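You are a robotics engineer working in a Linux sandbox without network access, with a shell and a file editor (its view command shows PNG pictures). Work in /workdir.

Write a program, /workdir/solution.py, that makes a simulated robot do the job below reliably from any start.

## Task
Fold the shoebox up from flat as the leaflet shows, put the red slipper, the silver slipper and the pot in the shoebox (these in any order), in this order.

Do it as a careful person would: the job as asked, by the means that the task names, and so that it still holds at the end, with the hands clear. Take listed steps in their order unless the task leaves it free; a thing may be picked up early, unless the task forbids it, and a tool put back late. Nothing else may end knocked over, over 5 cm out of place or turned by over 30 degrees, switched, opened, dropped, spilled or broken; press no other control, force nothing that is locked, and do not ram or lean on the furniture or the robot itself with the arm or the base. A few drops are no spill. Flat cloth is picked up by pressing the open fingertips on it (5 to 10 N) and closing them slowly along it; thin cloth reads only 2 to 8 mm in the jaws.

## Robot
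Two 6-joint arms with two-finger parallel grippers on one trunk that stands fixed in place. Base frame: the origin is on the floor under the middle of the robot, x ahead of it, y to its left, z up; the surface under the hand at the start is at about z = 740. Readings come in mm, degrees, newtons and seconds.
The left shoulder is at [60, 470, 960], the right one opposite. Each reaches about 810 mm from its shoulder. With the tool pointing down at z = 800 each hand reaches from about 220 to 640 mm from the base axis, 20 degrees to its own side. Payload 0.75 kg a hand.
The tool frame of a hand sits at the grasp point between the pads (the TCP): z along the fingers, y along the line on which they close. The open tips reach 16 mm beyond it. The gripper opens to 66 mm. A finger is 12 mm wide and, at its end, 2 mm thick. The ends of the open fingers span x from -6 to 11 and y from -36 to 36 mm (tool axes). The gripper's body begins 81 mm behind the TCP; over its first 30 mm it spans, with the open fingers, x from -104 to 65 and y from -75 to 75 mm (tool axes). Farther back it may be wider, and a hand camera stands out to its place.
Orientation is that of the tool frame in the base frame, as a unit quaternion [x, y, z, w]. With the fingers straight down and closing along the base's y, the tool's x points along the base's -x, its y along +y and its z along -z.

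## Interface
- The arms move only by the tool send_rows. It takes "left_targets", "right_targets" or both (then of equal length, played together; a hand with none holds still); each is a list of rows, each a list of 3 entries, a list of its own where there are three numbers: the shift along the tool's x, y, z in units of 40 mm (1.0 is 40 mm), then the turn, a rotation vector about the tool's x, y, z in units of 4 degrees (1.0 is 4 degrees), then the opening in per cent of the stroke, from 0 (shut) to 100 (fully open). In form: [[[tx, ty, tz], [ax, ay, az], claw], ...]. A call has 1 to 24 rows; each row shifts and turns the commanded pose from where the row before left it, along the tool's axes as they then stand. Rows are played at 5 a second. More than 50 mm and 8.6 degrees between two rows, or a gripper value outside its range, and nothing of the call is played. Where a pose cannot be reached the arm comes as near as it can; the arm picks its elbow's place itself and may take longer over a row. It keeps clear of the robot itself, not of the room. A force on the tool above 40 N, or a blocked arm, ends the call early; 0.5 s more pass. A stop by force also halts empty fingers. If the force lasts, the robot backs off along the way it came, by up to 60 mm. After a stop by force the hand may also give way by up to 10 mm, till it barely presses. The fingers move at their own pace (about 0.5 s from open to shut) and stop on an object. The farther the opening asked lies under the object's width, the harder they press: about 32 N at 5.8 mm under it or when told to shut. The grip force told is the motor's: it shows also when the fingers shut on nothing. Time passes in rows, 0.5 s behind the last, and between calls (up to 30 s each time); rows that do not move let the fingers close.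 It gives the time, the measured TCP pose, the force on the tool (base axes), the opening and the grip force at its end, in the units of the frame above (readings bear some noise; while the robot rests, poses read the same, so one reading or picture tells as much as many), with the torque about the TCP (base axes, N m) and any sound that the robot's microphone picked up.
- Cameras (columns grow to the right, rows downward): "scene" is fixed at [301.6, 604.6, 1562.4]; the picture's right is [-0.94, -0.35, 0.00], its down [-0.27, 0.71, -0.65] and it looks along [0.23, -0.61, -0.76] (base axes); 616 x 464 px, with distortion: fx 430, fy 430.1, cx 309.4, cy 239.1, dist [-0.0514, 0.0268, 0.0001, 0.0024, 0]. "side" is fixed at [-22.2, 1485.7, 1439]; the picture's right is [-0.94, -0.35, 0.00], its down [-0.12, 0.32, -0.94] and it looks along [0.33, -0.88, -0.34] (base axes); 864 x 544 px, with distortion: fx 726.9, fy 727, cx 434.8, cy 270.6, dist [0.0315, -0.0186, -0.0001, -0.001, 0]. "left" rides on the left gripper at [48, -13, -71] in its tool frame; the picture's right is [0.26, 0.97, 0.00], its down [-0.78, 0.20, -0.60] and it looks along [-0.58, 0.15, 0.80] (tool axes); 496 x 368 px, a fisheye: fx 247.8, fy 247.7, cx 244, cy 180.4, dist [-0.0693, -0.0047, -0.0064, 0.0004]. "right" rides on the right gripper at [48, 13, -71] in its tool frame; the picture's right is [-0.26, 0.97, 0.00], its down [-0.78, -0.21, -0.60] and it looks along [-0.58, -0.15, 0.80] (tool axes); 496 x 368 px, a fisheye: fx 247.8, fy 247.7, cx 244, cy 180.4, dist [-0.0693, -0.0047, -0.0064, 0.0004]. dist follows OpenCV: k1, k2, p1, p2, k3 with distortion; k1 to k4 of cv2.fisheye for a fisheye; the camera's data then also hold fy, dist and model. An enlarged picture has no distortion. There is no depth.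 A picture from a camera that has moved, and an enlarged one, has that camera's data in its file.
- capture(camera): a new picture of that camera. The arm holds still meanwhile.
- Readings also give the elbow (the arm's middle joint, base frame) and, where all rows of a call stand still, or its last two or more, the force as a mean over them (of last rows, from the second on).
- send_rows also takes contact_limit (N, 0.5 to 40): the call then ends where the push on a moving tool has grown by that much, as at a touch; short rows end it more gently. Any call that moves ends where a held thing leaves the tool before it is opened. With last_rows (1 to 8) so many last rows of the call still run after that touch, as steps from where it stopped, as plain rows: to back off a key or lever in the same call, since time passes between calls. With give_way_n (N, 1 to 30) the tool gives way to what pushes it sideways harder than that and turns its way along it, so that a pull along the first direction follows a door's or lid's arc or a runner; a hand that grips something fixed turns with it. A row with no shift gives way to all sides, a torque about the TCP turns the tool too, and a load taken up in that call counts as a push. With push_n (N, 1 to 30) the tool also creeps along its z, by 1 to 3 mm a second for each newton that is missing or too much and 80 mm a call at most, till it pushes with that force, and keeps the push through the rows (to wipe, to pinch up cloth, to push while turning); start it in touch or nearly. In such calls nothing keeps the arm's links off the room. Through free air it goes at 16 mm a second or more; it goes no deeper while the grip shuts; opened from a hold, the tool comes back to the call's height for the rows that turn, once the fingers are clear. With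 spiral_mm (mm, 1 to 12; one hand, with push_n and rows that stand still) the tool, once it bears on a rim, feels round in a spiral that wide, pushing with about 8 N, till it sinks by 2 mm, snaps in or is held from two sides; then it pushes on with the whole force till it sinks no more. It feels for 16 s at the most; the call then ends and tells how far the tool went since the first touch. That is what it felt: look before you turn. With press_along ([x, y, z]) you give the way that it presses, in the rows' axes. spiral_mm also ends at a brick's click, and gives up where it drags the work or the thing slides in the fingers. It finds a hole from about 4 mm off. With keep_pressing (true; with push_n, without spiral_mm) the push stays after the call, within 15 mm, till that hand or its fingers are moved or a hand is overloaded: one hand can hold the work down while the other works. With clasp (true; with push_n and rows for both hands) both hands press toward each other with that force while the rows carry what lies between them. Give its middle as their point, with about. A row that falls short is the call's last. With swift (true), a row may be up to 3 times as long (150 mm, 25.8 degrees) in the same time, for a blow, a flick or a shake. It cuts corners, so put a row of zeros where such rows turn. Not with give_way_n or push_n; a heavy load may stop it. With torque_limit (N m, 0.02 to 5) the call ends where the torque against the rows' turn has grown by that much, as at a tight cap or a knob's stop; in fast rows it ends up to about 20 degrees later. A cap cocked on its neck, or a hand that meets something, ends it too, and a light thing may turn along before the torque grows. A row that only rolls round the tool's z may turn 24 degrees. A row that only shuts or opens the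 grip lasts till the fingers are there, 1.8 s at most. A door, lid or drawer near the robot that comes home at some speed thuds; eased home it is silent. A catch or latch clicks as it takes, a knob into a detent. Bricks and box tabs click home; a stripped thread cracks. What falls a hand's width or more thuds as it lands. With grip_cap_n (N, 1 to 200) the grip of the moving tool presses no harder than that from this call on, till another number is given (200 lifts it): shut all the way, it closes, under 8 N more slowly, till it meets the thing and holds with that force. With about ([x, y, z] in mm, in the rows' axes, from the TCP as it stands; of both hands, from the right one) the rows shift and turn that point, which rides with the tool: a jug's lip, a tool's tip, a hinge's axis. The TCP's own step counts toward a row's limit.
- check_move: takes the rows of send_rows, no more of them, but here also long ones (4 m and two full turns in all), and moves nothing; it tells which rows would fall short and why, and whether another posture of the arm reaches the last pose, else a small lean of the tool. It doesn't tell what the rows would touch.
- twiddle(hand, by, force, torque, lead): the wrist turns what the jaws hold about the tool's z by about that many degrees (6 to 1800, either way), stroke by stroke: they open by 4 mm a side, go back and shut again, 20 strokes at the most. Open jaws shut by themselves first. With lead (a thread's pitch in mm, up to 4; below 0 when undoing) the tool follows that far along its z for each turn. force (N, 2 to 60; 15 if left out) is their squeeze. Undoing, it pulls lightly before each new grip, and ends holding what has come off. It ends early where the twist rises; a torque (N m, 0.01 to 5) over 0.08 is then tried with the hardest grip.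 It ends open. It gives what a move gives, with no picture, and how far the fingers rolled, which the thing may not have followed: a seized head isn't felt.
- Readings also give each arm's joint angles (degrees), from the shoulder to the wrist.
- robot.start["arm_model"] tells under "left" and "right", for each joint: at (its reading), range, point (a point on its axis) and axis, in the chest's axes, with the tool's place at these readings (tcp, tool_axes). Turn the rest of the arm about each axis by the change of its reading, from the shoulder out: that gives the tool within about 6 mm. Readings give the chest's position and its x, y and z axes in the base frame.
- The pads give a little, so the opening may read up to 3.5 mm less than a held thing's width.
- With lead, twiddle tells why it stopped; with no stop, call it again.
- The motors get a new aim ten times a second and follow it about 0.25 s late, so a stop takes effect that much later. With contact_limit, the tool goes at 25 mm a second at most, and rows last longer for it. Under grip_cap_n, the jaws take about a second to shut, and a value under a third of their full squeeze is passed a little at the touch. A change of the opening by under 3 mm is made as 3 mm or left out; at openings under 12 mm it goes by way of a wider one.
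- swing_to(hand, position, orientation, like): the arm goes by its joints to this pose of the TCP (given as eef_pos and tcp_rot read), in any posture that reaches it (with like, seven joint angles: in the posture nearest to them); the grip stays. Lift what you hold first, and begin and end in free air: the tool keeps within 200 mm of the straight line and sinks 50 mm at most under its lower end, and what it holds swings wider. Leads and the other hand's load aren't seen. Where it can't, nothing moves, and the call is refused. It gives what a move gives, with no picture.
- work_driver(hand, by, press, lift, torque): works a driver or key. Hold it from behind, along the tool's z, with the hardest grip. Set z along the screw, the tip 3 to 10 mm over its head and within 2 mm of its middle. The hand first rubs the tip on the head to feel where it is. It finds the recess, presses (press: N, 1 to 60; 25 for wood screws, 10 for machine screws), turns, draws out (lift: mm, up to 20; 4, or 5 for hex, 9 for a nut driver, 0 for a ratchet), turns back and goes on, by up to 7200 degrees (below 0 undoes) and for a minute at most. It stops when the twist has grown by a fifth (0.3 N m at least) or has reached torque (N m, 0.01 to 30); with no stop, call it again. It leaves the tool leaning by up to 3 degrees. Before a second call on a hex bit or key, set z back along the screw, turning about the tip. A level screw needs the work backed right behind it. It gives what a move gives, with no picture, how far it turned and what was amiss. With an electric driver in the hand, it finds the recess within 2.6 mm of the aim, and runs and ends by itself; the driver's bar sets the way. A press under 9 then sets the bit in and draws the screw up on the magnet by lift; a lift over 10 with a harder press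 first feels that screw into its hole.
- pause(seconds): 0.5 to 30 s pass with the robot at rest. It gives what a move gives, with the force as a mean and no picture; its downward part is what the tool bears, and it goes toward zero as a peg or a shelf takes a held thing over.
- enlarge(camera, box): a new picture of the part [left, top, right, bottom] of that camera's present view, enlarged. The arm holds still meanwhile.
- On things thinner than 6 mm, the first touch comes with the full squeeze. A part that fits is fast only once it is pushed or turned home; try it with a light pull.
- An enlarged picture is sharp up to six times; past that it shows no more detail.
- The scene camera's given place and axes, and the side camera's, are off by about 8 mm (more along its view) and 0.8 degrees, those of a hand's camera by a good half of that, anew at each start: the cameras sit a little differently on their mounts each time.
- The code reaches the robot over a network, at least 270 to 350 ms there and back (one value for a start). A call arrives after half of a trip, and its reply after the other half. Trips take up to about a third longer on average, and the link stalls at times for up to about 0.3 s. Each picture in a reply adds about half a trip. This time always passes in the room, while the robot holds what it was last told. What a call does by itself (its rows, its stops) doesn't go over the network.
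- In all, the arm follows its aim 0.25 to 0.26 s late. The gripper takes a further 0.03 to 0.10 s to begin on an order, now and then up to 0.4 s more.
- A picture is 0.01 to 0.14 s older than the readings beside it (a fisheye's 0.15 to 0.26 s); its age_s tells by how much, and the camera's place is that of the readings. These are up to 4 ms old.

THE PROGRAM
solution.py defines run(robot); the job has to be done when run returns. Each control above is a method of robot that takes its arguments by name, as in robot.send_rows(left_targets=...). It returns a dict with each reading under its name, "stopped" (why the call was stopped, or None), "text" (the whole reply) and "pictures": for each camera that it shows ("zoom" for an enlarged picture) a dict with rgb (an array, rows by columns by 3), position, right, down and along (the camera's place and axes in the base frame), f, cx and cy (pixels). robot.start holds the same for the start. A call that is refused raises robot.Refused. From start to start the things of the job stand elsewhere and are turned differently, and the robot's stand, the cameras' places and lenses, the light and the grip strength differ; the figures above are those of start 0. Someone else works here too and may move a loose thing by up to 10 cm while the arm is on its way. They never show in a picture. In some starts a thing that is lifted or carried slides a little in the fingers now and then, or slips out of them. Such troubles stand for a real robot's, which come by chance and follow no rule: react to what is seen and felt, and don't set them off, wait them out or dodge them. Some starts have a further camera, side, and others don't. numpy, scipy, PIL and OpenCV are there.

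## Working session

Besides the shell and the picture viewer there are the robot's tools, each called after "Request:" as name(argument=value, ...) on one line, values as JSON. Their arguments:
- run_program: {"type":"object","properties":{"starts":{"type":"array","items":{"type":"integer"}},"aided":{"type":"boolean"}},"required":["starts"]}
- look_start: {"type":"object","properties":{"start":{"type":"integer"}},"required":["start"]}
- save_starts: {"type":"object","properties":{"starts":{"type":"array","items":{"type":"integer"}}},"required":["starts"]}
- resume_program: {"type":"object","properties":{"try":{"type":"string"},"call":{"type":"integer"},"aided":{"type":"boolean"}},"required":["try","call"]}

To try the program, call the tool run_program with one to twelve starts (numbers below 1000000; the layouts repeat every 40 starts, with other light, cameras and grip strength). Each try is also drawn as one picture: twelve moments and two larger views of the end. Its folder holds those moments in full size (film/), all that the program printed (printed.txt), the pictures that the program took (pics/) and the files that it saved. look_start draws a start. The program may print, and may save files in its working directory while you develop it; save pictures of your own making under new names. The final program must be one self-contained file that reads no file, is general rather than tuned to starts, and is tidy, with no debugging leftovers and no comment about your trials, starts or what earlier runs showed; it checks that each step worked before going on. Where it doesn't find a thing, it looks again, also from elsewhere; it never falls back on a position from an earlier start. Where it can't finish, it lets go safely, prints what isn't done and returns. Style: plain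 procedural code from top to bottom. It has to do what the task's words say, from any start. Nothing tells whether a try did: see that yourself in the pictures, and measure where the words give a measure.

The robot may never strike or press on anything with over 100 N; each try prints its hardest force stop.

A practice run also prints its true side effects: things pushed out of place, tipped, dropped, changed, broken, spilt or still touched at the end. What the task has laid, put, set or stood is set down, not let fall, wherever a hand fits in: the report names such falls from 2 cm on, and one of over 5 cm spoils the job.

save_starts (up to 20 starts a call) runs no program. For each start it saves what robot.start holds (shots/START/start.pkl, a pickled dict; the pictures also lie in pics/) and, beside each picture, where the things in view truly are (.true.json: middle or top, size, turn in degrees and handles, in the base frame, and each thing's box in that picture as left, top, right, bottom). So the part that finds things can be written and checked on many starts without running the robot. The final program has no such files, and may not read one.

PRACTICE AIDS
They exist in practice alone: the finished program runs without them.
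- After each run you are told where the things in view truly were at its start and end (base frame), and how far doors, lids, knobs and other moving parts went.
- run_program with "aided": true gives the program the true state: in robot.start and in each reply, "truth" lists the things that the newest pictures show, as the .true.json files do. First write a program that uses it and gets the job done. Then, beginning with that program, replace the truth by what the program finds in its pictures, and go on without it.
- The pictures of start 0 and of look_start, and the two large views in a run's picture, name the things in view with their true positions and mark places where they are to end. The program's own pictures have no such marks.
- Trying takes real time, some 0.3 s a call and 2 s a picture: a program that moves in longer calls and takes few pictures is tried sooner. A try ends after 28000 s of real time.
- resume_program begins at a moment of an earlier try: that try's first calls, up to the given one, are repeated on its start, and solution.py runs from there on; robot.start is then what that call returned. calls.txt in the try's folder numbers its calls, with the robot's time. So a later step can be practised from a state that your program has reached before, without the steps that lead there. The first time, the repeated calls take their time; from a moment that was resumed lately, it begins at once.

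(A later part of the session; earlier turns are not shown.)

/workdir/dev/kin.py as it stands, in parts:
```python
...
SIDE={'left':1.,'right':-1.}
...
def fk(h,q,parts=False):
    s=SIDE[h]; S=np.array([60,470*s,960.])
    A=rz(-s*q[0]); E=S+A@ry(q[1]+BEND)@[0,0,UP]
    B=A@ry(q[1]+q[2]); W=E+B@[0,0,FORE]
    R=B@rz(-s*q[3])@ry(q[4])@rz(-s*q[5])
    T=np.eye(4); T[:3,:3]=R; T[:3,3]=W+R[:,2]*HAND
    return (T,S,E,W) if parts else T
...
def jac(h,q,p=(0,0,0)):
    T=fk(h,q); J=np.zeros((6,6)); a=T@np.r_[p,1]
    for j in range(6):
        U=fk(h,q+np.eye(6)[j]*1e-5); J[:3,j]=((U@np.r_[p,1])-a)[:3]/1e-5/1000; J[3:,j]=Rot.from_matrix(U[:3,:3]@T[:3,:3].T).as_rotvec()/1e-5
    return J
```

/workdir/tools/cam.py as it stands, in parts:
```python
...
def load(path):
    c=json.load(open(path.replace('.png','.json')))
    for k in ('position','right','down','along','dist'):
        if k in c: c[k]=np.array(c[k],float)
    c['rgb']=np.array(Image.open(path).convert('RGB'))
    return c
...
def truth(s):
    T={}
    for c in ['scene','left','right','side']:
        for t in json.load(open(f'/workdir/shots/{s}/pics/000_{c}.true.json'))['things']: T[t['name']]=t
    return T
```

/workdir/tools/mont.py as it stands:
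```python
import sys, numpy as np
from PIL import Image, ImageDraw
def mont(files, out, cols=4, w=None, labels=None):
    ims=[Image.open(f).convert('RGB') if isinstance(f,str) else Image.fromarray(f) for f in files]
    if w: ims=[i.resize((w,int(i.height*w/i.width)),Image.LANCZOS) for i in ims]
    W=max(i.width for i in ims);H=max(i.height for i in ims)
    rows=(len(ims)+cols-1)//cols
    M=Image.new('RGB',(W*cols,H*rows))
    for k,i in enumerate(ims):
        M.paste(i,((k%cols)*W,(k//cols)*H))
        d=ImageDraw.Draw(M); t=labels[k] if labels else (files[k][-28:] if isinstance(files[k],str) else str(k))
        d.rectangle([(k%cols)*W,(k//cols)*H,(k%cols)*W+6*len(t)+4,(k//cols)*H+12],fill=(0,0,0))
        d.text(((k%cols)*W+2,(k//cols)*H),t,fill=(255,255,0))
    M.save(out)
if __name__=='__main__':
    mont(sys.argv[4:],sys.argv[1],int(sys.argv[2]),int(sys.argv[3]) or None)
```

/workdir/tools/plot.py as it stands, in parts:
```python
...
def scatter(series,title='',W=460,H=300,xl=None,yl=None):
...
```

```bash
cd /workdir; cat dev/lib2.py; echo ------; cat dev/vis0.py; echo -----; cat tools/cam.py; echo ----; cat tools/calfit.py; echo ----; cat tools/last.sh; cat tools/plot.py
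```

```text
from lib1 import *
import lib1
OTHER={'left':'right','right':'left'}
def box():
    T={ang(t):t for t in S.r['truth'] if 'pivot' in t}
    b=[t for t in S.r['truth'] if t['name']=='shoebox'][0]; a0=np.radians((b['yaw']+90+90)%180-90)
    M={'FW':(-76,0),'BW':(76,0),'LOW':(0,105.7),'ROW':(0,-105.7)}
    p=[(0,0)]+[M[k] for k in M if k in T]; q=[b['centre'][:2]]+[T[k]['pivot'][:2] for k in M if k in T]
    p=np.array(p,float); q=np.array(q,float); pc,qc=p.mean(0),q.mean(0); z=((q-qc)@[1,1j])*np.conj((p-pc)@[1,1j]); a=np.angle(z.sum()+8000*np.exp(1j*a0))
    B=np.eye(4); B[:3,:3]=rz(a); B[:2,3]=qc-rz(a)[:2,:2]@pc; B[2,3]=740; return B
def now(n):
    for e in [dict(r=S.r)]+REC[::-1]:
        for t in e['r'].get('truth',[]):
            if 'now' in t and ang(t)==n: return t['now']
def move(left=None,right=None,mm=25,deg=6,tag='',hold=0,learn=False,quiet=False,**k):
    """waypoints: T, (T,opening) or a list of them"""
    paths={}
    for h,w in (('left',left),('right',right)):
        if w is None: continue
        if not isinstance(w,list): w=[w]
        p=[];A=S.goal[h]; o=S.grip[h]*.66
        for x in w:
            B,o1=x if isinstance(x,tuple) else (x,o)
            if B is None: B=A
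            st=steps(A,B,mm,deg); p+=[(T,o+(o1-o)*(i+1)/len(st)) for i,T in enumerate(st)]; A=B; o=o1
        paths[h]=p; S.goal[h]=A; S.grip[h]=o/.66
    n=max(map(len,paths.values()))+hold
    cmds={}
    for h,p in paths.items():
        p+=[p[-1]]*(n-len(p)); cmds[h]=[]; far=max(reach(h,T) for T,o in p)
        if far>590: log('FAR',h,round(far))
        for T,o in p:
            q=itrue(h,T,S.qd[h]); S.z[h]=np.clip(S.z[h]+(q-S.qd[h])/np.radians(.06),-1,1); S.qd[h]=q
            cmds[h].append((fk(h,q+lag(h,q,S.z[h])),o))
    out={h:[] for h in cmds}; last=dict(S.cmd)
    for i in range(n):
        m=max(len(steps(last[h],cmds[h][i][0],45,8)) for h in cmds)
        for h in cmds:
            A,(B,o)=last[h],cmds[h][i]; d=B[:3,3]-A[:3,3]; w=Rot.from_matrix(B[:3,:3]@A[:3,:3].T).as_rotvec()
            for j in range(1,m+1):
                T=np.eye(4); T[:3,3]=A[:3,3]+d*j/m; T[:3,:3]=Rot.from_rotvec(w*j/m).as_matrix()@A[:3,:3]; out[h].append((T,o))
            last[h]=B
    n=len(next(iter(out.values())))
    for i in range(0,n,24):
        a={}
        for h,p in out.items():
            rows=[]
            for B,o in p[i:i+24]: rows.append(row(S.cmd[h],B,np.clip(o/.66,0,100))); S.cmd[h]=B
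            a[h+'_targets']=rows
        r=call('send_rows',**a,**k); rec('rows',r,tag)
        far=[l for l in r['text'].split('\n') if 'out of reach' in l]
        if far: log(far)
        if r['stopped'] or far:
            for h in out: S.cmd[h]=pose(r,h); S.qd[h]=qmeas(h); S.goal[h]=here(h)
            break
    s=f"#{S.n} {tag}"
    for h in out:
        M=here(h); e=M[:3,3]-S.goal[h][:3,3]
        s+=f" {h[0].upper()}{e.round(0)} F{np.array(r.get(h+'_mean force',r[h+'_force'])).round(0)} o{r[h+'_opening']:.0f}"
    if not quiet or r['stopped']: log(s.replace('. ',' ').replace('.]',']'),tr(r).replace('box','').replace(', 741',''),'STOP '+str(r['stopped'])[:90] if r['stopped'] else '',r.get('sound',''))
    save(); return r
def H(h,w,**k): return move(**{h:w},**k)
DOWN=[0,0,-1]
def travel(h,T,o=66,z=130):
    A=S.goal[h]; up=lambda T:sh(T,[0,0,max(0,756+z-T[2,3])])
    H(h,[up(A),(up(T),o)],mm=40,deg=8,quiet=True)
def park(h): travel(h,P([300,340*SIDE[h],950],y=[SIDE[h],0,0]))
def pinP(h,B,u,v,z,lean=12):
    s=SIDE[h]; return tipP(B,[u,v,z],[0,-s*sd(lean),-cd(lean)],[-s,0,0],0)
def pin(h,u,v,o=10,lean=12):
    B=box(); travel(h,pinP(h,B,u,v,70,lean),o); H(h,pinP(h,B,u,v,25,lean),mm=15,quiet=True); H(h,pinP(h,B,u,v,-2,lean),mm=5,tag='pin')
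def unpin(h): H(h,sh(S.goal[h],[0,0,90]),mm=15,quiet=True)
def drag(h,x,y):
    pin(h,0,SIDE[h]*40,60,0); d=np.r_[[x,y]-box()[:2,3],0]
    H(h,sh(S.goal[h],d),mm=8,tag='drag'); unpin(h)
def flip(h,n,hinge,along,y,name,top=48,span=57.2):
    """n: outward unit vector in box axes; hinge: its distance from the middle; along: offset vector"""
    n=np.array(n,float); f=-np.sign(n@y); bias=-1.0
    B=box(); a=now(name); d0=hinge+span+2.5-66
    def L(t,d,z,o): return tipP(B,n*d+along+[0,0,z],n*sd(t)+[0,0,-cd(t)],y,f,o)
    def rep(): log('      ',[round(float(tip(h,box(),k)@n),1) for k in (f,-f)],S.r[h+'_opening'],S.r[h+'_finger_force'],'A',now(name))
    travel(h,L(bias,d0,45,66)); H(h,L(bias,d0,14,66),mm=6,quiet=True,grip_cap_n=20); settle(h)
    H(h,L(bias,d0,-3,66),mm=3,tag='touch'); rep()
    H(h,(None,59),hold=3,tag='close'); rep()
    o=S.r[h+'_opening']; d=d0+(66-o)/2
    H(h,L(2,d-4,-7,o),mm=1.5,deg=1,tag='load'); rep()
    H(h,[(None,50)]+[L(t,d-4-t*.12,-7,o) for t in (10,20)],deg=2,grip_cap_n=7,tag='roll'); rep()
    ok=S.r[h+'_opening']>52; t=20
    if ok: t=top; H(h,[L(x,d-4-x*.12,-7,o) for x in np.linspace(28,top,4)],deg=3,tag='roll'); rep()
    d=d-2-t*.12
    H(h,(L(t,d,-1,o),66),hold=2,grip_cap_n=200,quiet=True)
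    H(h,[L(t,d-3,8,66),L(t/2,d-3,12,66),L(0,d-3,15,66),L(0,d-3,70,66)],tag='up')
def arc(h,su,v,name,top):
    s=SIDE[h]; y=np.array([s,0,0]); f=su*s
    B=box(); a=now(name)
    def L(d,z): return tipP(B,[su*(76-d),v,z],DOWN,y,f,66)
    def W(t):
        if t<84:
            res=np.interp(t,[a,a+30,84],[57*sd(a)-2,16,15]); return L(-57*cd(t)+.1*res-sd(t)+2,1+57*sd(t)-res)
        return L(-42*cd(t)-sd(t)+2,1+42*sd(t)-cd(t))
    travel(h,L(-57*cd(a)-5,70)); H(h,L(-57*cd(a)-5,4),mm=10,quiet=True); settle(h)
    for t0,t1 in ((a,60),(60,120),(120,top)): H(h,[W(x) for x in np.linspace(t0,t1,8)],mm=8,tag=f'arc{t1:.0f}')
    H(h,[W(x) for x in np.linspace(top,85,6)]+[sh(W(85),[0,0,40])],mm=12,tag='back')
def ear(h,su,top=150):
    s=SIDE[h]; y=np.array([s,0,0]); f=-su*s; B=box(); r=48
    def W(p,z=28):
        u=76-r*sd(p); v=103.4+r*cd(p)
        u+=np.interp(p,[0,60,90,180],[-13,-10,0,-1])*-1*(p<90)-1*(p>=90); v+=np.interp(p,[0,30,90,120,150],[0,11,12,9,6])
        o=np.interp(p,[0,20,70],[20,20,66]) if p<115 else min(66,78.5-u+np.interp(p,[115,135],[20,0]))
        return (tipP(B,[su*u,s*v,z],DOWN,y,f,o),o)
    T=sh(W(0)[0],B[:3,0]*su*12)
    travel(h,T,20); H(h,T,mm=15,quiet=True)
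    for t0,t1 in ((0,60),(60,110),(110,top)): H(h,[W(x) for x in np.linspace(t0,t1,7)],mm=10,tag=f'ear{t1:.0f}',hold=1)
    H(h,[W(x) for x in np.linspace(top,75,6)]+[W(75,80)],mm=14,tag='back')
------
import numpy as np, cv2, sys
sys.path.insert(0,'/workdir/tools')
from cam import proj
from scipy.spatial.transform import Rotation as Rot
from scipy.ndimage import map_coordinates
Q=[(133.2,0),(133.2,103.4),(131.7,104.5),(128.5,152),(116,174.3),(82,174.3),(78.3,170.5),(78.3,163),(74.5,163),(71,223),(0,223)]
def outline():
    q=np.array(Q,float); h=np.r_[q,(q*[-1,1])[::-1][1:]]; return np.r_[h,(h*[1,-1])[::-1][1:]]
def samples(step=4):
    o=outline(); Pp=[];N=[]
    for a,b in zip(o[:-1],o[1:]):
        L=np.linalg.norm(b-a)
        if L<9: continue
        n=int(L/step); t=(b-a)/L
        for s in np.linspace(2.5,L-2.5,n):
            p=a+t*s
            if abs(p[1])>222 and 24<abs(p[0])<57: continue
            Pp.append([*p,0.9]); N.append([t[1],-t[0],0])
    return np.array(Pp),np.array(N)
SP,SN=samples()
def pink(rgb):
    f=rgb.astype(np.float32)+8
    return cv2.GaussianBlur(np.log(f[...,2]/f[...,1]),(0,0),.7), cv2.GaussianBlur(f.mean(2),(0,0),.7)
def camT(c):
    T=np.eye(4); T[:3,:3]=Rot.from_matrix(np.array([c['right'],c['down'],c['along']]).T).as_matrix(); T[:3,3]=c['position']; return T
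def withT(c,T):
    d=dict(c); d['right'],d['down'],d['along'],d['position']=T[:3,0],T[:3,1],T[:3,2],T[:3,3]; return d
def delta(x):
    T=np.eye(4); T[:3,:3]=Rot.from_rotvec(x[3:]).as_matrix(); T[:3,3]=x[:3]; return T
def fit(c,B,radii=(28,20,12,8,5,3,3),prior=(30,.1)):
    pk,br=pink(c['rgb']); T0=camT(c); x=np.zeros(6); H,W=pk.shape
    Pw=SP@B[:3,:3].T+B[:3,3]; Nw=SN@B[:3,:3].T; Tw=np.cross([0,0,1],Nw)
    f=lambda x,P=Pw:proj(withT(c,T0@delta(x)),P)
    dark=0.35*np.percentile(br,80)
    for R in radii:
        uv=f(x); t=f(x,Pw+Tw)-uv; n=np.c_[t[:,1],-t[:,0]]; n/=np.linalg.norm(n,axis=1)[:,None]+1e-9; n*=np.sign(((f(x,Pw+Nw)-uv)*n).sum(1))[:,None]
        s=np.arange(-R-3,R+3.01,.5); X=uv[:,None]+n[:,None]*s[None,:,None]
        a=map_coordinates(pk,[X[...,1],X[...,0]],order=1,cval=np.nan); b=map_coordinates(br,[X[...,1],X[...,0]],order=1,cval=0)
        g=(a[:,:-6]-a[:,6:]); g[(b[:,:-6]<dark)|(b[:,6:]<dark)|np.isnan(g)]=0
        k=g.argmax(1); m=g.max(1); ok=(m>max(.06,.4*np.percentile(m,85)))&(k>0)&(k<g.shape[1]-1)
        i=np.arange(len(k)); kk=np.clip(k,1,g.shape[1]-2); den=g[i,kk-1]-2*g[i,kk]+g[i,kk+1]
        d=s[3:-3][kk]+.5*np.where(den<0,(g[i,kk-1]-g[i,kk+1])/(2*den-1e-9),0)
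        tgt=uv+n*d[:,None]
        for it in range(4):
            u0=f(x); r=((u0-tgt)*n).sum(1)[ok]
            J=np.stack([((f(x+np.eye(6)[j]*e)-u0)*n).sum(1)[ok]/e for j,e in enumerate([.1]*3+[1e-3]*3)],1)
            w=1/(1+(r/max(.6,R/4))**2); L=np.diag([1/prior[0]**2]*3+[1/prior[1]**2]*3)*max(1,R/2)**2
            x-=np.linalg.solve(J.T@(J*w[:,None])+L,J.T@(w*r)+L@x)
    cov=np.linalg.inv(J.T@(J*w[:,None])+L)
    return T0@delta(x),int((np.abs(r)<1).sum()),float(np.sqrt(np.mean(r[np.abs(r)<2]**2))) if len(r) else 9,cov
def draw(c,T,B,s=2):
    im=cv2.resize(c['rgb'],None,fx=s,fy=s,interpolation=cv2.INTER_CUBIC)
    for TT,col in ((camT(c),(0,0,255)),(T,(0,255,0))):
        for u in proj(withT(c,TT),SP@B[:3,:3].T+B[:3,3]): cv2.circle(im,(int((u[0]+.5)*s),int((u[1]+.5)*s)),1,col,-1)
    return im
def boxT(x,y,a):
    B=np.eye(4); B[:3,:3]=Rot.from_euler('z',a,degrees=True).as_matrix(); B[:3,3]=[x,y,740.9]; return B
-----
import numpy as np, cv2, json, pickle
from PIL import Image
def load(path):
    c=json.load(open(path.replace('.png','.json')))
    for k in ('position','right','down','along','dist'):
        if k in c: c[k]=np.array(c[k],float)
    c['rgb']=np.array(Image.open(path).convert('RGB'))
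    return c
def proj(c,P):
    P=np.asarray(P,float); d=P-c['position']
    x,y,z=d@c['right'],d@c['down'],d@c['along']
    m=c.get('model'); fy=c.get('fy',c['f'])
    if m=='fisheye':
        r=np.hypot(x,y)+1e-9; t=np.arctan2(r,z); k=c['dist']; t2=t*t
        s=t*(1+t2*(k[0]+t2*(k[1]+t2*(k[2]+t2*k[3]))))/r
        a,b=x*s,y*s; bad=t>1.35
    else:
        a,b=x/z,y/z; bad=(z<=0)
        if m=='radial':
            k1,k2,p1,p2,k3=c['dist']; r2=a*a+b*b; g=1+r2*(k1+r2*(k2+r2*k3)); bad|=r2>1.5
            a,b=a*g+2*p1*a*b+p2*(r2+2*a*a), b*g+p1*(r2+2*b*b)+2*p2*a*b
    o=np.stack([c['f']*a+c['cx'],fy*b+c['cy']],-1); o[bad]=-1e4
    return o
def top(c,x0=50,x1=900,y0=-600,y1=500,z=741,s=2.):
    X,Y=np.meshgrid(np.arange(x1,x0,-s),np.arange(y1,y0,-s),indexing='ij')
    uv=proj(c,np.stack([X,Y,np.full_like(X,z)],-1)).astype(np.float32)
    return cv2.remap(c['rgb'],uv[...,0],uv[...,1],cv2.INTER_LINEAR)
def truth(s):
    T={}
    for c in ['scene','left','right','side']:
        for t in json.load(open(f'/workdir/shots/{s}/pics/000_{c}.true.json'))['things']: T[t['name']]=t
    return T
----
import sys,pickle; sys.path[:0]=['/workdir/dev','/workdir/tools']
from kin import *; from vis0 import *
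from scipy.optimize import least_squares
np.set_printoptions(precision=2,suppress=True,linewidth=200)
out=pickle.load(open('/workdir/view/pnp.pkl','rb'))
def grav(h,q):
    def U(q):
        T,S,E,W=fk(h,q,True); return (0.8*(S[2]+E[2])/2+0.7*(E[2]+W[2])/2+0.9*(W[2]+T[2,2]*80-T[2,0]*8))*9.81e-3
    return -np.array([(U(q+np.eye(6)[j]*1e-4)-U(q))/1e-4 for j in range(6)])
for key,D in out.items():
    h=key[1]; X=D[0][3]; G=[grav(h,d[0]) for d in D]
    for name,mask in (('off+cam',[1]*12+[0]*18),('+sag',[1]*18+[0]*12),('+sag+play',[1]*24+[0]*6),('+base',[1]*18+[0]*6+[1]*6),('all',[1]*30)):
        mask=np.array(mask)
        def pred(x,d,g):
            x=x*mask
            dq=np.radians(x[:6]+x[12:18]*g+x[18:24]*np.tanh(g/.03))
            Tm=d[1]@np.linalg.inv(fk(h,d[0]))@fk(h,d[0]+dq) if 0 else fk(h,d[0]+dq)@np.linalg.inv(fk(h,d[0]))@d[1]
            C=np.eye(4); C[:3,3]=[400,0,740]
            return C@delta(np.r_[x[24:27],np.radians(x[27:30])])@np.linalg.inv(C)@Tm@delta(np.r_[x[6:9],np.radians(x[9:12])])@X
        def err(x):
            o=[]
            for d,g in zip(D,G):
                E=np.linalg.inv(d[2])@pred(x,d,g); tip=np.linalg.inv(X)@[0,0,16,1]
                o.append(np.r_[d[2][:3,:3]@((E@tip)[:3]-tip[:3]),np.degrees(Rot.from_matrix(E[:3,:3]).as_rotvec())])
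            return np.array(o)
        pr=np.array([2]*6+[4]*3+[.6]*3+[1]*6+[1]*6+[3]*3+[.5]*3)
        s=least_squares(lambda x:np.r_[(err(x)/[.7,.7,.7,.2,.2,.2]).ravel(),x/pr],np.zeros(30),loss='soft_l1'); x=s.x
        print(key,name,'rms',np.sqrt((err(x)**2).mean(0)),'' if name not in('+sag','all') else f'\n     off{x[:6]} cam{x[6:12]} sag{x[12:18]} play{x[18:24]} base{x[24:]}')
----
#!/bin/bash
cd /workdir; d=$(ls -d runs/* | tail -1); echo $d; tail -n ${1:-200} $d/log.txt | awk '/^      /{gsub(/ +/," "); printf "%s",$0; next} {gsub(/ +/," "); printf "\n%s",$0}' | grep -v '^$'
import numpy as np, cv2
def scatter(series,title='',W=460,H=300,xl=None,yl=None):
    im=np.full((H,W,3),255,np.uint8); X=np.concatenate([s[0] for s in series]); Y=np.concatenate([s[1] for s in series])
    x0,x1=xl or (X.min(),X.max()); y0,y1=yl or (Y.min(),Y.max()); x1+=1e-6;y1+=1e-6
    f=lambda x,y:(int(40+(x-x0)/(x1-x0)*(W-50)),int(H-20-(y-y0)/(y1-y0)*(H-40)))
    for t in np.linspace(0,1,5):
        y=y0+t*(y1-y0); cv2.line(im,f(x0,y),f(x1,y),(225,225,225)); cv2.putText(im,f'{y:.2f}',(0,f(x0,y)[1]+3),0,.35,(0,0,0))
        x=x0+t*(x1-x0); cv2.putText(im,f'{x:.1f}',(f(x,y0)[0]-15,H-5),0,.35,(0,0,0))
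    cv2.line(im,f(x0,0),f(x1,0),(150,150,150))
    C=[(220,0,0),(0,0,220),(255,140,0),(0,170,170),(0,150,0),(150,0,150),(0,0,0),(120,120,120)]
    for s,c in zip(series,C):
        for x,y in zip(*s[:2]): cv2.circle(im,f(x,y),2,c,-1)
    cv2.putText(im,title,(150,12),0,.45,(0,0,0)); return im
```

```bash
cd /workdir; cat > /tmp/id.py <<'E'
import pickle,sys,numpy as np
sys.path[:0]=['dev','tools']
from kin import *
from plot import scatter
import cv2
np.set_printoptions(precision=2,suppress=True,linewidth=200)
D=[]
for r in ('019_start39','019_start19'):
    for d in pickle.load(open(f'runs/{r}/id.pkl','rb')): d['run']=r; D.append(d)
ims=[]
for j in range(6):
    ser=[]
    for sg in (1,-1):
        for r in ('019_start39','019_start19'):
            X=[];Y=[]
            for d in D:
                if d['sg'][j]==sg and d['run']==r:
                    T,S,E,W=fk(d['h'],d['q'],True); X.append(np.hypot(*(W-S)[:2])+(0 if d['sp']<.2 else 6 if d['sp']<1 else 12)); Y.append(d['e'][j])
            ser.append((np.array(X),np.array(Y)))
    ims.append(scatter([ser[0],ser[2],ser[1],ser[3]],f'j{j}'))
    for sp in (.15,.6,2.5):
        print(j,sp,[ (round(np.mean([d['e'][j] for d in D if d['sg'][j]==sg and d['sp']==sp]),2),round(np.std([d['e'][j] for d in D if d['sg'][j]==sg and d['sp']==sp]),2)) for sg in (1,-1)])
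cv2.imwrite('view/m.png',np.vstack([np.hstack(ims[:3]),np.hstack(ims[3:])])[...,::-1])
E
python /tmp/id.py | sed 's/np.float64//g'; grep creep runs/019_start39/log.txt
```

```text
0 0.15 [((0.17), (0.1)), ((-0.15), (0.09))]
0 0.6 [((0.12), (0.13)), ((-0.16), (0.15))]
0 2.5 [((0.19), (0.09)), ((-0.18), (0.17))]
1 0.15 [((-0.17), (0.18)), ((-2.37), (0.34))]
1 0.6 [((-0.16), (0.27)), ((-2.39), (0.38))]
1 2.5 [((-0.08), (0.2)), ((-2.38), (0.34))]
2 0.15 [((0.1), (0.19)), ((-0.59), (0.16))]
2 0.6 [((0.17), (0.2)), ((-0.63), (0.27))]
2 2.5 [((0.12), (0.26)), ((-0.78), (0.34))]
3 0.15 [((0.21), (0.15)), ((-0.08), (0.16))]
3 0.6 [((0.28), (0.09)), ((-0.1), (0.15))]
3 2.5 [((0.33), (0.14)), ((-0.12), (0.12))]
4 0.15 [((0.05), (0.24)), ((-0.24), (0.21))]
4 0.6 [((0.12), (0.2)), ((-0.29), (0.26))]
4 2.5 [((0.3), (0.29)), ((-0.33), (0.25))]
5 0.15 [((0.07), (0.23)), ((-0.28), (0.18))]
5 0.6 [((0.1), (0.21)), ((-0.45), (0.22))]
5 2.5 [((0.08), (0.17)), ((-0.42), (0.25))]
creep [-0.02, -0.02, -0.13, -0.02, 0.04, -0.08]
creep [0.03, -0.07, -0.03, -0.01, -0.01, 0.04]
creep [0.09, 0.03, 0.04, -0.03, 0.17, 0.26]
creep [0.03, -0.0, 0.02, -0.01, 0.09, 0.04]
creep [-0.0, -0.12, 0.21, 0.07, 0.13, 0.16]
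creep [0.01, -0.03, 0.08, 0.0, 0.06, 0.1]
creep [0.03, -0.07, 0.17, 0.0, -0.09, 0.03]
creep [0.06, -0.05, 0.12, 0.37, -0.09, -0.38]
```

View /workdir/view/m.png

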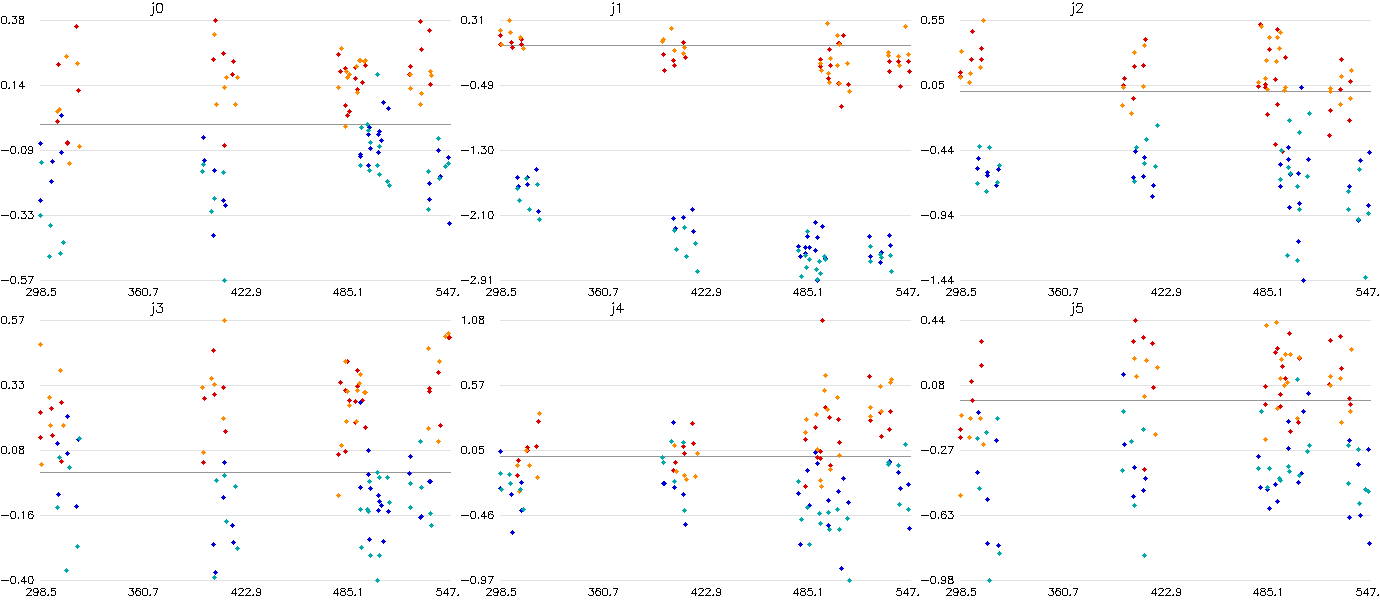

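View /workdir/start0/pics/000_scene.png

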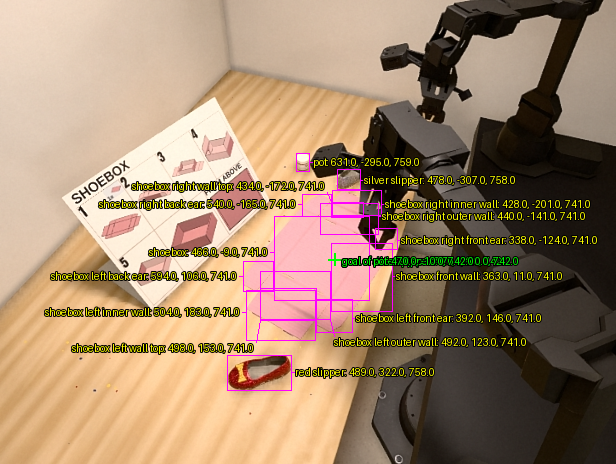

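```bash
cd /workdir; cat > /tmp/id2.py <<'E'
import pickle,sys,numpy as np
sys.path[:0]=['dev','tools']
from kin import *
np.set_printoptions(precision=2,suppress=True,linewidth=200)
def grav(h,q):
    def U(q):
        T,S,E,W=fk(h,q,True); return (0.8*(S[2]+E[2])/2+0.7*(E[2]+W[2])/2+0.9*(W[2]+T[2,2]*80-T[2,0]*8))*9.81e-3
    return -np.array([(U(q+np.eye(6)[j]*1e-4)-U(q))/1e-4 for j in range(6)])
D=[]
for r in ('019_start39','019_start19'):
    for d in pickle.load(open(f'runs/{r}/id.pkl','rb')): d['run']=r; d['g']=grav(d['h'],d['q']); D.append(d)
for j in range(6):
    g=np.array([d['g'][j] for d in D]); sg=np.array([d['sg'][j] for d in D]); e=np.array([d['e'][j] for d in D])
    hs=np.array([SIDE[d['h']] for d in D])
    for name,A in (('full',np.c_[np.ones_like(g),g,sg,sg*abs(g)]),('g',np.c_[g,sg,sg*abs(g)]),('g+c',np.c_[np.ones_like(g),g,sg])):
        x=np.linalg.lstsq(A,e,rcond=None)[0]; r=e-A@x
        print(j,name,x,'rms %.2f'%r.std(),'g range %.2f %.2f'%(g.min(),g.max()),np.array([r[[d['run']==k and d['h']==h and d['sg'][j]==s for d in D]].mean() for k in ('019_start39','019_start19') for h in SIDE for s in (1,-1)]))
# residual in cartesian
X=[]
for j in range(6):
    g=np.array([d['g'][j] for d in D]); sg=np.array([d['sg'][j] for d in D]); e=np.array([d['e'][j] for d in D])
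    A=np.c_[np.ones_like(g),g,sg,sg*abs(g)]; X.append(e-A@np.linalg.lstsq(A,e,rcond=None)[0])
X=np.array(X).T
C=np.array([jac(d['h'],d['q'],(0,0,16))@np.radians(x) for d,x in zip(D,X)]); print(C[:,:3].std(0)*1000,np.degrees(C[:,3:].std(0)))
print(np.corrcoef(X.T))
# torque reading
for j in range(6):
    t=np.array([(jac(d['h'],d['q']).T@np.r_[d['F'],d['M']])[j] for d in D]); sg=np.array([d['sg'][j] for d in D]); g=np.array([d['g'][j] for d in D])
    A=np.c_[np.ones_like(g),g,sg,sg*abs(g)]; x=np.linalg.lstsq(A,t,rcond=None)[0]; print('tau',j,x,(t-A@x).std().round(2), np.corrcoef(t-A@x,X[:,j])[0,1].round(2))
E
python /tmp/id2.py
```

```text
0 full [-0.    0.    0.16  0.  ] rms 0.13 g range -0.00 -0.00 [ 0.    0.04  0.02  0.03  0.   -0.02 -0.03 -0.05]
0 g [0.   0.16 0.  ] rms 0.13 g range -0.00 -0.00 [-0.    0.03  0.02  0.03 -0.   -0.02 -0.03 -0.05]
0 g+c [-0.    0.    0.16] rms 0.13 g range -0.00 -0.00 [ 0.    0.04  0.02  0.03  0.   -0.02 -0.03 -0.05]
1 full [-0.19 -0.16  0.64  0.07] rms 0.19 g range 4.36 8.19 [-0.05  0.13 -0.06  0.05  0.05 -0.11  0.06 -0.08]
1 g [-0.19  0.63  0.07] rms 0.19 g range 4.36 8.19 [-0.06  0.12 -0.06  0.05  0.04 -0.11  0.05 -0.09]
1 g+c [-0.23 -0.15  1.13] rms 0.21 g range 4.36 8.19 [-0.05  0.13 -0.06  0.05  0.05 -0.11  0.06 -0.08]
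2 full [-0.13 -0.05  0.44 -0.02] rms 0.25 g range 2.48 3.49 [-0.02 -0.08 -0.04  0.07  0.12 -0.03 -0.05  0.04]
2 g [-0.09  0.39 -0.  ] rms 0.25 g range 2.48 3.49 [-0.02 -0.08 -0.04  0.07  0.12 -0.03 -0.05  0.04]
2 g+c [-0.11 -0.05  0.39] rms 0.25 g range 2.48 3.49 [-0.02 -0.08 -0.04  0.07  0.12 -0.03 -0.05  0.04]
3 full [ 0.05 -0.38  0.17  0.16] rms 0.14 g range -0.26 -0.02 [ 0.    0.01 -0.03  0.05  0.01 -0.07  0.01  0.01]
3 g [-0.69  0.16  0.2 ] rms 0.14 g range -0.26 -0.02 [ 0.02  0.03 -0.    0.08  0.04 -0.05  0.03  0.03]
3 g+c [ 0.05 -0.39  0.18] rms 0.14 g range -0.26 -0.02 [ 0.    0.01 -0.03  0.05  0.01 -0.07  0.01  0.01]
4 full [-0.1  -0.64  0.2   0.19] rms 0.23 g range -0.38 0.06 [ 0.04  0.05 -0.03 -0.02  0.02 -0.08 -0.03  0.05]
4 g [-0.45  0.2   0.19] rms 0.24 g range -0.38 0.06 [-0.05 -0.04 -0.11 -0.11 -0.07 -0.16 -0.12 -0.03]
4 g+c [-0.1  -0.67  0.22] rms 0.24 g range -0.38 0.06 [ 0.04  0.05 -0.03 -0.02  0.02 -0.08 -0.03  0.05]
5 full [-0.14 -0.74  0.22  1.47] rms 0.22 g range -0.00 0.04 [-0.   -0.02  0.07  0.   -0.02  0.01 -0.05  0.01]
5 g [-4.6   0.22  1.33] rms 0.23 g range -0.00 0.04 [-0.11 -0.13 -0.04 -0.11 -0.13 -0.1  -0.16 -0.1 ]
5 g+c [-0.14 -0.7   0.23] rms 0.22 g range -0.00 0.04 [-0.   -0.02  0.07  0.   -0.02  0.01 -0.05  0.01]
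[0.72 0.93 0.83] [0.16 0.18 0.15]
[[ 1.    0.02 -0.17 -0.55 -0.06  0.69]
 [ 0.02  1.   -0.8   0.05  0.38 -0.  ]
 [-0.17 -0.8   1.    0.02 -0.61 -0.1 ]
 [-0.55  0.05  0.02  1.    0.03 -0.53]
 [-0.06  0.38 -0.61  0.03  1.    0.02]
 [ 0.69 -0.   -0.1  -0.53  0.02  1.  ]]
tau 0 [-0.03  0.   -0.24  0.  ] 0.35 -0.17
tau 1 [ 0.13  0.03 -4.47  0.61] 0.55 -0.03
tau 2 [-0.17  0.03  3.34 -1.79] 0.92 -0.17
tau 3 [ 0.06  0.55  0.   -0.73] 0.11 -0.03
tau 4 [-0.05  0.04  0.15 -7.38] 1.34 -0.29
tau 5 [ 0.   -0.07 -0.02 -0.3 ] 0.03 0.11
```

```bash
cd /workdir; cat runs/016_start39/log.txt | cut -c1-170 | head -60; ls runs/016_start39; python - <<'E'
import sys; sys.path.insert(0,'tools')
from cam import truth
T=truth(39)
for k,t in T.items():
    if k in('shoebox','red slipper','silver slipper','pot','shoebox left inner wall','shoebox inside'): print(k,t)
E
```

```text
#46  Rerr[ -2.2  -1.1 -10.6] F[-7. -6. -0.] o40 box[431, -23, 741] -89/0 FW=28 
#47  Rerr[ -4.9  -2.7 -10.3] F[-6. -4.  4.] o40 box[431, -23, 741] -89/0 FW=28 
#48 pin Rerr[ 2.4  4.5 12.1] F[-10. -10.  23.] o41 box[437, -18, 741] -89/0 FW=28 
#53 settled [-0.  -0.4 -0.8]
#54 arc48 Lerr[-3.3 -0.5 -5.2] F[-2.  1. -6.] o66 box[438, -16, 741] -89/0 FW=41 
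       [-117.7   18.9] A 41.0
#55 arc68 Lerr[-5.7 -1.6 -5. ] F[-11.  11.   2.] o66 box[439, -16, 741] -90/0 FW=58 
       [-106.2   33.3] A 57.9
#56 arc88 Lerr[-4.7 -1.8 -4.2] F[-10.   9.   2.] o66 box[440, -16, 741] -90/0 FW=78 
       [-87.9  39. ] A 78.0
#57 arc90 Lerr[-5.3 -1.7 -3.9] F[-7.  7.  2.] o66 box[440, -15, 741] -90/0 FW=79 
       [-86.6  39.4] A 78.7
#58 back Lerr[-0.6  0.  -2. ] F[ 2. -3.  2.] o66 box[441, -15, 741] -90/0 FW=44 
       [-117.5   24.2] A 43.7
#59 arc70 Lerr[-3.8 -1.2 -3.9] F[-8.  8.  2.] o66 box[441, -15, 741] -90/0 FW=61 
       [-104.1   35.3] A 60.6
#60 arc90 Lerr[-4.5 -1.9 -4. ] F[-9.  8.  2.] o66 box[441, -15, 741] -90/0 FW=79 
       [-86.9  39.4] A 78.9
#61 arc110 Lerr[-3.9 -2.5 -3.6] F[-11.  10.   3.] o66 box[441, -15, 741] -90/0 FW=97 
       [-71.9  37.6] A 97.3
#62 back Lerr[-0.7  0.6 -4.2] F[ 2. -3.  3.] o66 box[442, -15, 741] -90/0 FW=49 
       [-118.5   22. ] A 49.0
#63 arc70 Lerr[-2.7 -0.6 -3.2] F[-8.  9.  1.] o66 box[442, -15, 741] -90/0 FW=61 
       [-103.9   36. ] A 60.8
#64 arc90 Lerr[-2.1 -1.  -4.3] F[-10.   9.   3.] o66 box[442, -15, 741] -90/0 FW=80 
       [-85.6  39.1] A 80.2
#65 arc110 Lerr[-3.4 -1.9 -3.6] F[-11.  10.   3.] o66 box[442, -15, 741] -90/0 FW=97 
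       [-72.5  37.7] A 96.6
#66 arc130 Lerr[-3.2 -2.2 -2. ] F[-8.  6.  4.] o66 box[442, -15, 741] -91/0 FW=118 
       [-60.6  32.3] A 118.2
#67 back Lerr[ 0.4 -0.7 -2.7] F[ 8. -9. -4.] o66 box[442, -15, 741] -91/0 FW=61 
       [-116.1   26.3] A 60.6
#68 arc73 Lerr[-1.6  0.5 -4.3] F[-7.  9.  1.] o66 box[442, -14, 741] -91/0 FW=64 
       [-100.9   36.1] A 64.5
#69 arc93 Lerr[-2.3 -0.3 -3.8] F[-9.  9.  2.] o66 box[442, -14, 741] -91/0 FW=82 
       [-84.3  39.4] A 82.2
#70 arc113 Lerr[-3.3 -1.1 -3.7] F[-10.  10.   2.] o66 box[442, -14, 741] -91/0 FW=100 
       [-71.1  36.6] A 100.5
#71 arc133 Lerr[-2.6 -1.6 -2.1] F[-11.  10.   4.] o66 box[442, -14, 741] -91/0 FW=123 
       [-58.1  30.4] A 122.8
#72 arc150 Lerr[-1.9 -3.2  2.4] F[-11.  11.   7.] o66 box[443, -15, 741] -91/0 FW=137 
       [-50.6  25.5] A 136.7
#73 back Lerr[ 0.6  1.3 -3.3] F[ 7. -9. -3.] o66 box[443, -14, 741] -91/0 FW=73 LFE=-1 RFE=-1 
       [-107.    33.9] A 73.1
#74 arc85 Lerr[-1.1  0.3 -5. ] F[-9.  9.  2.] o66 box[443, -14, 741] -91/0 FW=76 LFE=-1 RFE=-1 
       [-90.   38.1] A 75.9
#75 arc105 Lerr[-2.8 -1.3 -4.1] F[-9.  9.  2.] o66 box[443, -14, 741] -91/0 FW=90 LFE=-1 RFE=-1 
       [-77.2  37.9] A 90.2
#76 arc125 Lerr[-2.9 -1.7 -3.1] F[-8.  9.  3.] o66 box[443, -14, 741] -91/0 FW=112 LFE=-1 RFE=-1 
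       [-64.  33.] A 112.2
#77 arc145 Lerr[-2.7 -2.5 -1.5] F[-14.  15.   6.] o66 box[444, -14, 741] -91/0 FW=135 LFE=-1 RFE=-1 
       [-54.2  24.4] A 134.8
#78 arc165 Lerr[-0.2 -4.8  8.9] F[-11.  12.  13.] o66 box[446, -16, 741] -92/0 FW=144 LFE=-9 RFE=-9 LOW=1 
       [-48.4  21.4] A 143.5
#79 arc170 Lerr[ 0.1 -5.5 11. ] F[-14.  16.  16.] o66 box[446, -16, 741] -92/0 FW=146 LFE=-18 RFE=-18 LOW=1 
       [-47.2  20. ] A 146.3
#80 back Lerr[-0.2  0.  -3.1] F[  8. -10.  -3.] o66 box[446, -16, 741] -92/0 FW=84 LFE=-6 RFE=-6 LOW=1 
       [-100.9   38.5] A 83.6
#81 up Lerr[-0.4 -0.1 -1. ] F[-1.  1. -5.] o66 box[446, -16, 741] -92/0 FW=84 LFE=-6 RFE=-6 LOW=1 
       [-101.   110.4] A 83.6
calls.txt
film
film.png
log.txt
pics
pics.pkl
printed.txt
rec.pkl
solution.py
shoebox {'name': 'shoebox', 'centre': [411.0, -17.0, 741.0], 'size': [211.0, 152.0, 2.0], 'yaw': -91.0, 'tilt': 0, 'foot_top_z': [740.0, 742.0], 'box': [264, 319, 460, 427]}
red slipper {'name': 'red slipper', 'centre': [403.0, 336.0, 758.0], 'size': [54.0, 127.0, 36.0], 'yaw': -56.0, 'tilt': 0, 'foot_top_z': [740.0, 777.0], 'box': [560, 456, 620, 547]}
shoebox inside {'name': 'shoebox inside', 'top': [415.0, -17.0, 742.0], 'size': [172.0, 126.0], 'yaw': -91.0}
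silver slipper {'name': 'silver slipper', 'centre': [327.0, -298.0, 758.0], 'size': [54.0, 127.0, 36.0], 'yaw': 14.0, 'tilt': 0, 'foot_top_z': [740.0, 777.0], 'box': [269, 257, 334, 293]}
pot {'name': 'pot', 'centre': [534.0, -286.0, 759.0], 'size': [37.0, 37.0, 39.0], 'yaw': -86.0, 'tilt': 0, 'foot_top_z': [740.0, 779.0], 'box': [160, 291, 191, 327]}
shoebox left inner wall {'name': 'shoebox left inner wall', 'centre': [416.0, 178.0, 741.0], 'handles': [[416.0, 199.0, 741.0]], 'moves': 'turns', 'axis': [1.0, -0.02, 0.0], 'pivot': [415.0, 150.0, 741.0], 'now': 0.0, 'shut_open': [90.0, 0.0], 'box': [389, 402, 527, 478]}
```

```bash
cd /workdir; cat runs/016_start39/solution.py; cat runs/015_start39/solution.py | head -40; ls shots/39 shots/39/pics; python tools/mont.py view/m.png 2 700 runs/016_start39/film/$(ls runs/016_start39/film | sed -n 6p) runs/016_start39/film/$(ls runs/016_start39/film | sed -n 11p); ls runs/016_start39/film
```

```text
import sys,time; sys.path.insert(0,'/workdir/dev')
from lib1 import *
def arc(h,su,v,name,tops):
    s=SIDE[h]; y=np.array([s,0,0]); f=su*s
    B=box(); a=now(name)
    def L(d,z): return tipP(B,[su*(76-d),v,z],[0,0,-1],y,f,66)
    def W(t):
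        if t<84:
            res=np.interp(t,[a,60,84],[57*sd(a)-2,16,15]); return L(-57*cd(t)+.1*res-sd(t),1+57*sd(t)-res)
        return L(-42*cd(t)-sd(t),1+42*sd(t)-cd(t))
    def rep(): log('      ',tip(h,box(),f)[[0,2]],'A',now(name))
    mv(**{h:L(-57*cd(a)-5,70)},**g(h,100),quiet=True,grip_cap_n=200); mv(**{h:L(-57*cd(a)-5,4)},mm=10,learn=True,quiet=True); settle(h)
    t=a
    for top in tops:
        while t<top:
            t1=min(top,t+20); r=mv(**{h:[W(x) for x in np.linspace(t,t1,5)]},mm=6,tag=f'arc{t1:.0f}'); rep(); t=t1
            if r['stopped']: return
        back=max(50,.6*(top-16)-15)
        mv(**{h:[W(x) for x in np.linspace(t,back,8)]},mm=8,tag='back'); rep(); t=back
    mv(**{h:sh(S.goal[h],[0,0,70])},tag='up'); rep()
def run(robot):
    start(robot,resume=('/workdir/runs/015_start39',45))
    B=box()
    pin=lambda z:tipP(B,[25,-70,z],[0,sd(30),-cd(30)],[-1,0,0],0)
    mv(right=pin(150),gr=60,mm=40,deg=8); mv(right=pin(20),mm=15); mv(right=pin(-6),mm=5,tag='pin')
    arc('left',-1,75,'FW',[90,110,130,150,170])
    cap('scene'); cap('left'); cap('right')
import sys,time; sys.path.insert(0,'/workdir/dev')
from lib1 import *
def flip(h,su,v,name,cap_,dep,bias,top):
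    s=SIDE[h]; y=np.array([s,0,0]); f=-su*s
    def L(B,t,u,z,o): return tipP(B,[su*u,v,z],[su*sd(t),0,-cd(t)],y,f,o)
    def rep(): log('      ',tip(h,box(),f)[[0,2]],tip(h,box(),-f)[[0,2]],S.r[h+'_opening'],S.r[h+'_finger_force'],'A',now(name))
    B=box(); o=66; a=now(name); log('=== cap',cap_,'dep',dep,'bias',bias)
    if a>15: o=min(66,57*cd(a)+10)
    mv(**{h:L(B,bias,69.5,70,o)},**g(h,o/.66),quiet=True,grip_cap_n=20); mv(**{h:L(B,bias,69.5,14,o)},mm=6,learn=True,quiet=True); settle(h)
    mv(**{h:L(B,bias,69.5,-3,o)},mm=3,tag='touch'); rep()
    if a<15: mv(**g(h,59/.66),hold=3,tag='close'); rep()
    else: mv(**g(h,0),hold=6,grip_cap_n=cap_,tag='close'); rep()
    o2=S.r[h+'_opening']; u=69.5+(o-o2)/2
    mv(**{h:L(B,1.5,u,dep,o2)},mm=3,deg=1,tag='load'); rep()
    if a<15: mv(**g(h,50/.66),grip_cap_n=cap_,hold=2,tag='cap'); rep()
    for t in (8,16,24,32,42,52):
        if t>top: break
        r=mv(**{h:L(B,t,u,dep,o2)},deg=2,tag=f't{t:.0f}'); rep(); tt=t
        if r[h+'_opening']<52 and a<15 or r['stopped']: break
    mv(**{h:L(B,tt,u,-3,o2)},**g(h,100),hold=2,grip_cap_n=20,tag='open'); rep()
    mv(**{h:[L(B,tt,u-3,5,66),L(B,0,u-3,8,66),L(B,0,u-3,70,66)]},tag='up'); rep()
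def run(robot):
    start(robot,CAL39)
    B=box(); mv(left=tipP(B,[-100,70,150],[0,0,-1],[1,0,0]),mm=40,deg=8)
    for c,d,b,top in ((11,-12,-.8,42),(11,-12,-.8,42),(11,-12,-.8,42)): flip('left',-1,88,'FW',c,d,b,top)
shots/39:
pics
start.pkl

shots/39/pics:
000_left.json
000_left.png
000_left.true.json
000_right.json
000_right.png
000_right.true.json
000_scene.json
000_scene.png
000_scene.true.json
000_side.json
000_side.png
000_side.true.json
00_0s.png
01_13s.png
02_32s.png
03_48s.png
04_61s.png
05_73s.png
06_95s.png
07_109s.png
08_125s.png
09_141s.png
10_168s.png
11_177s.png
```

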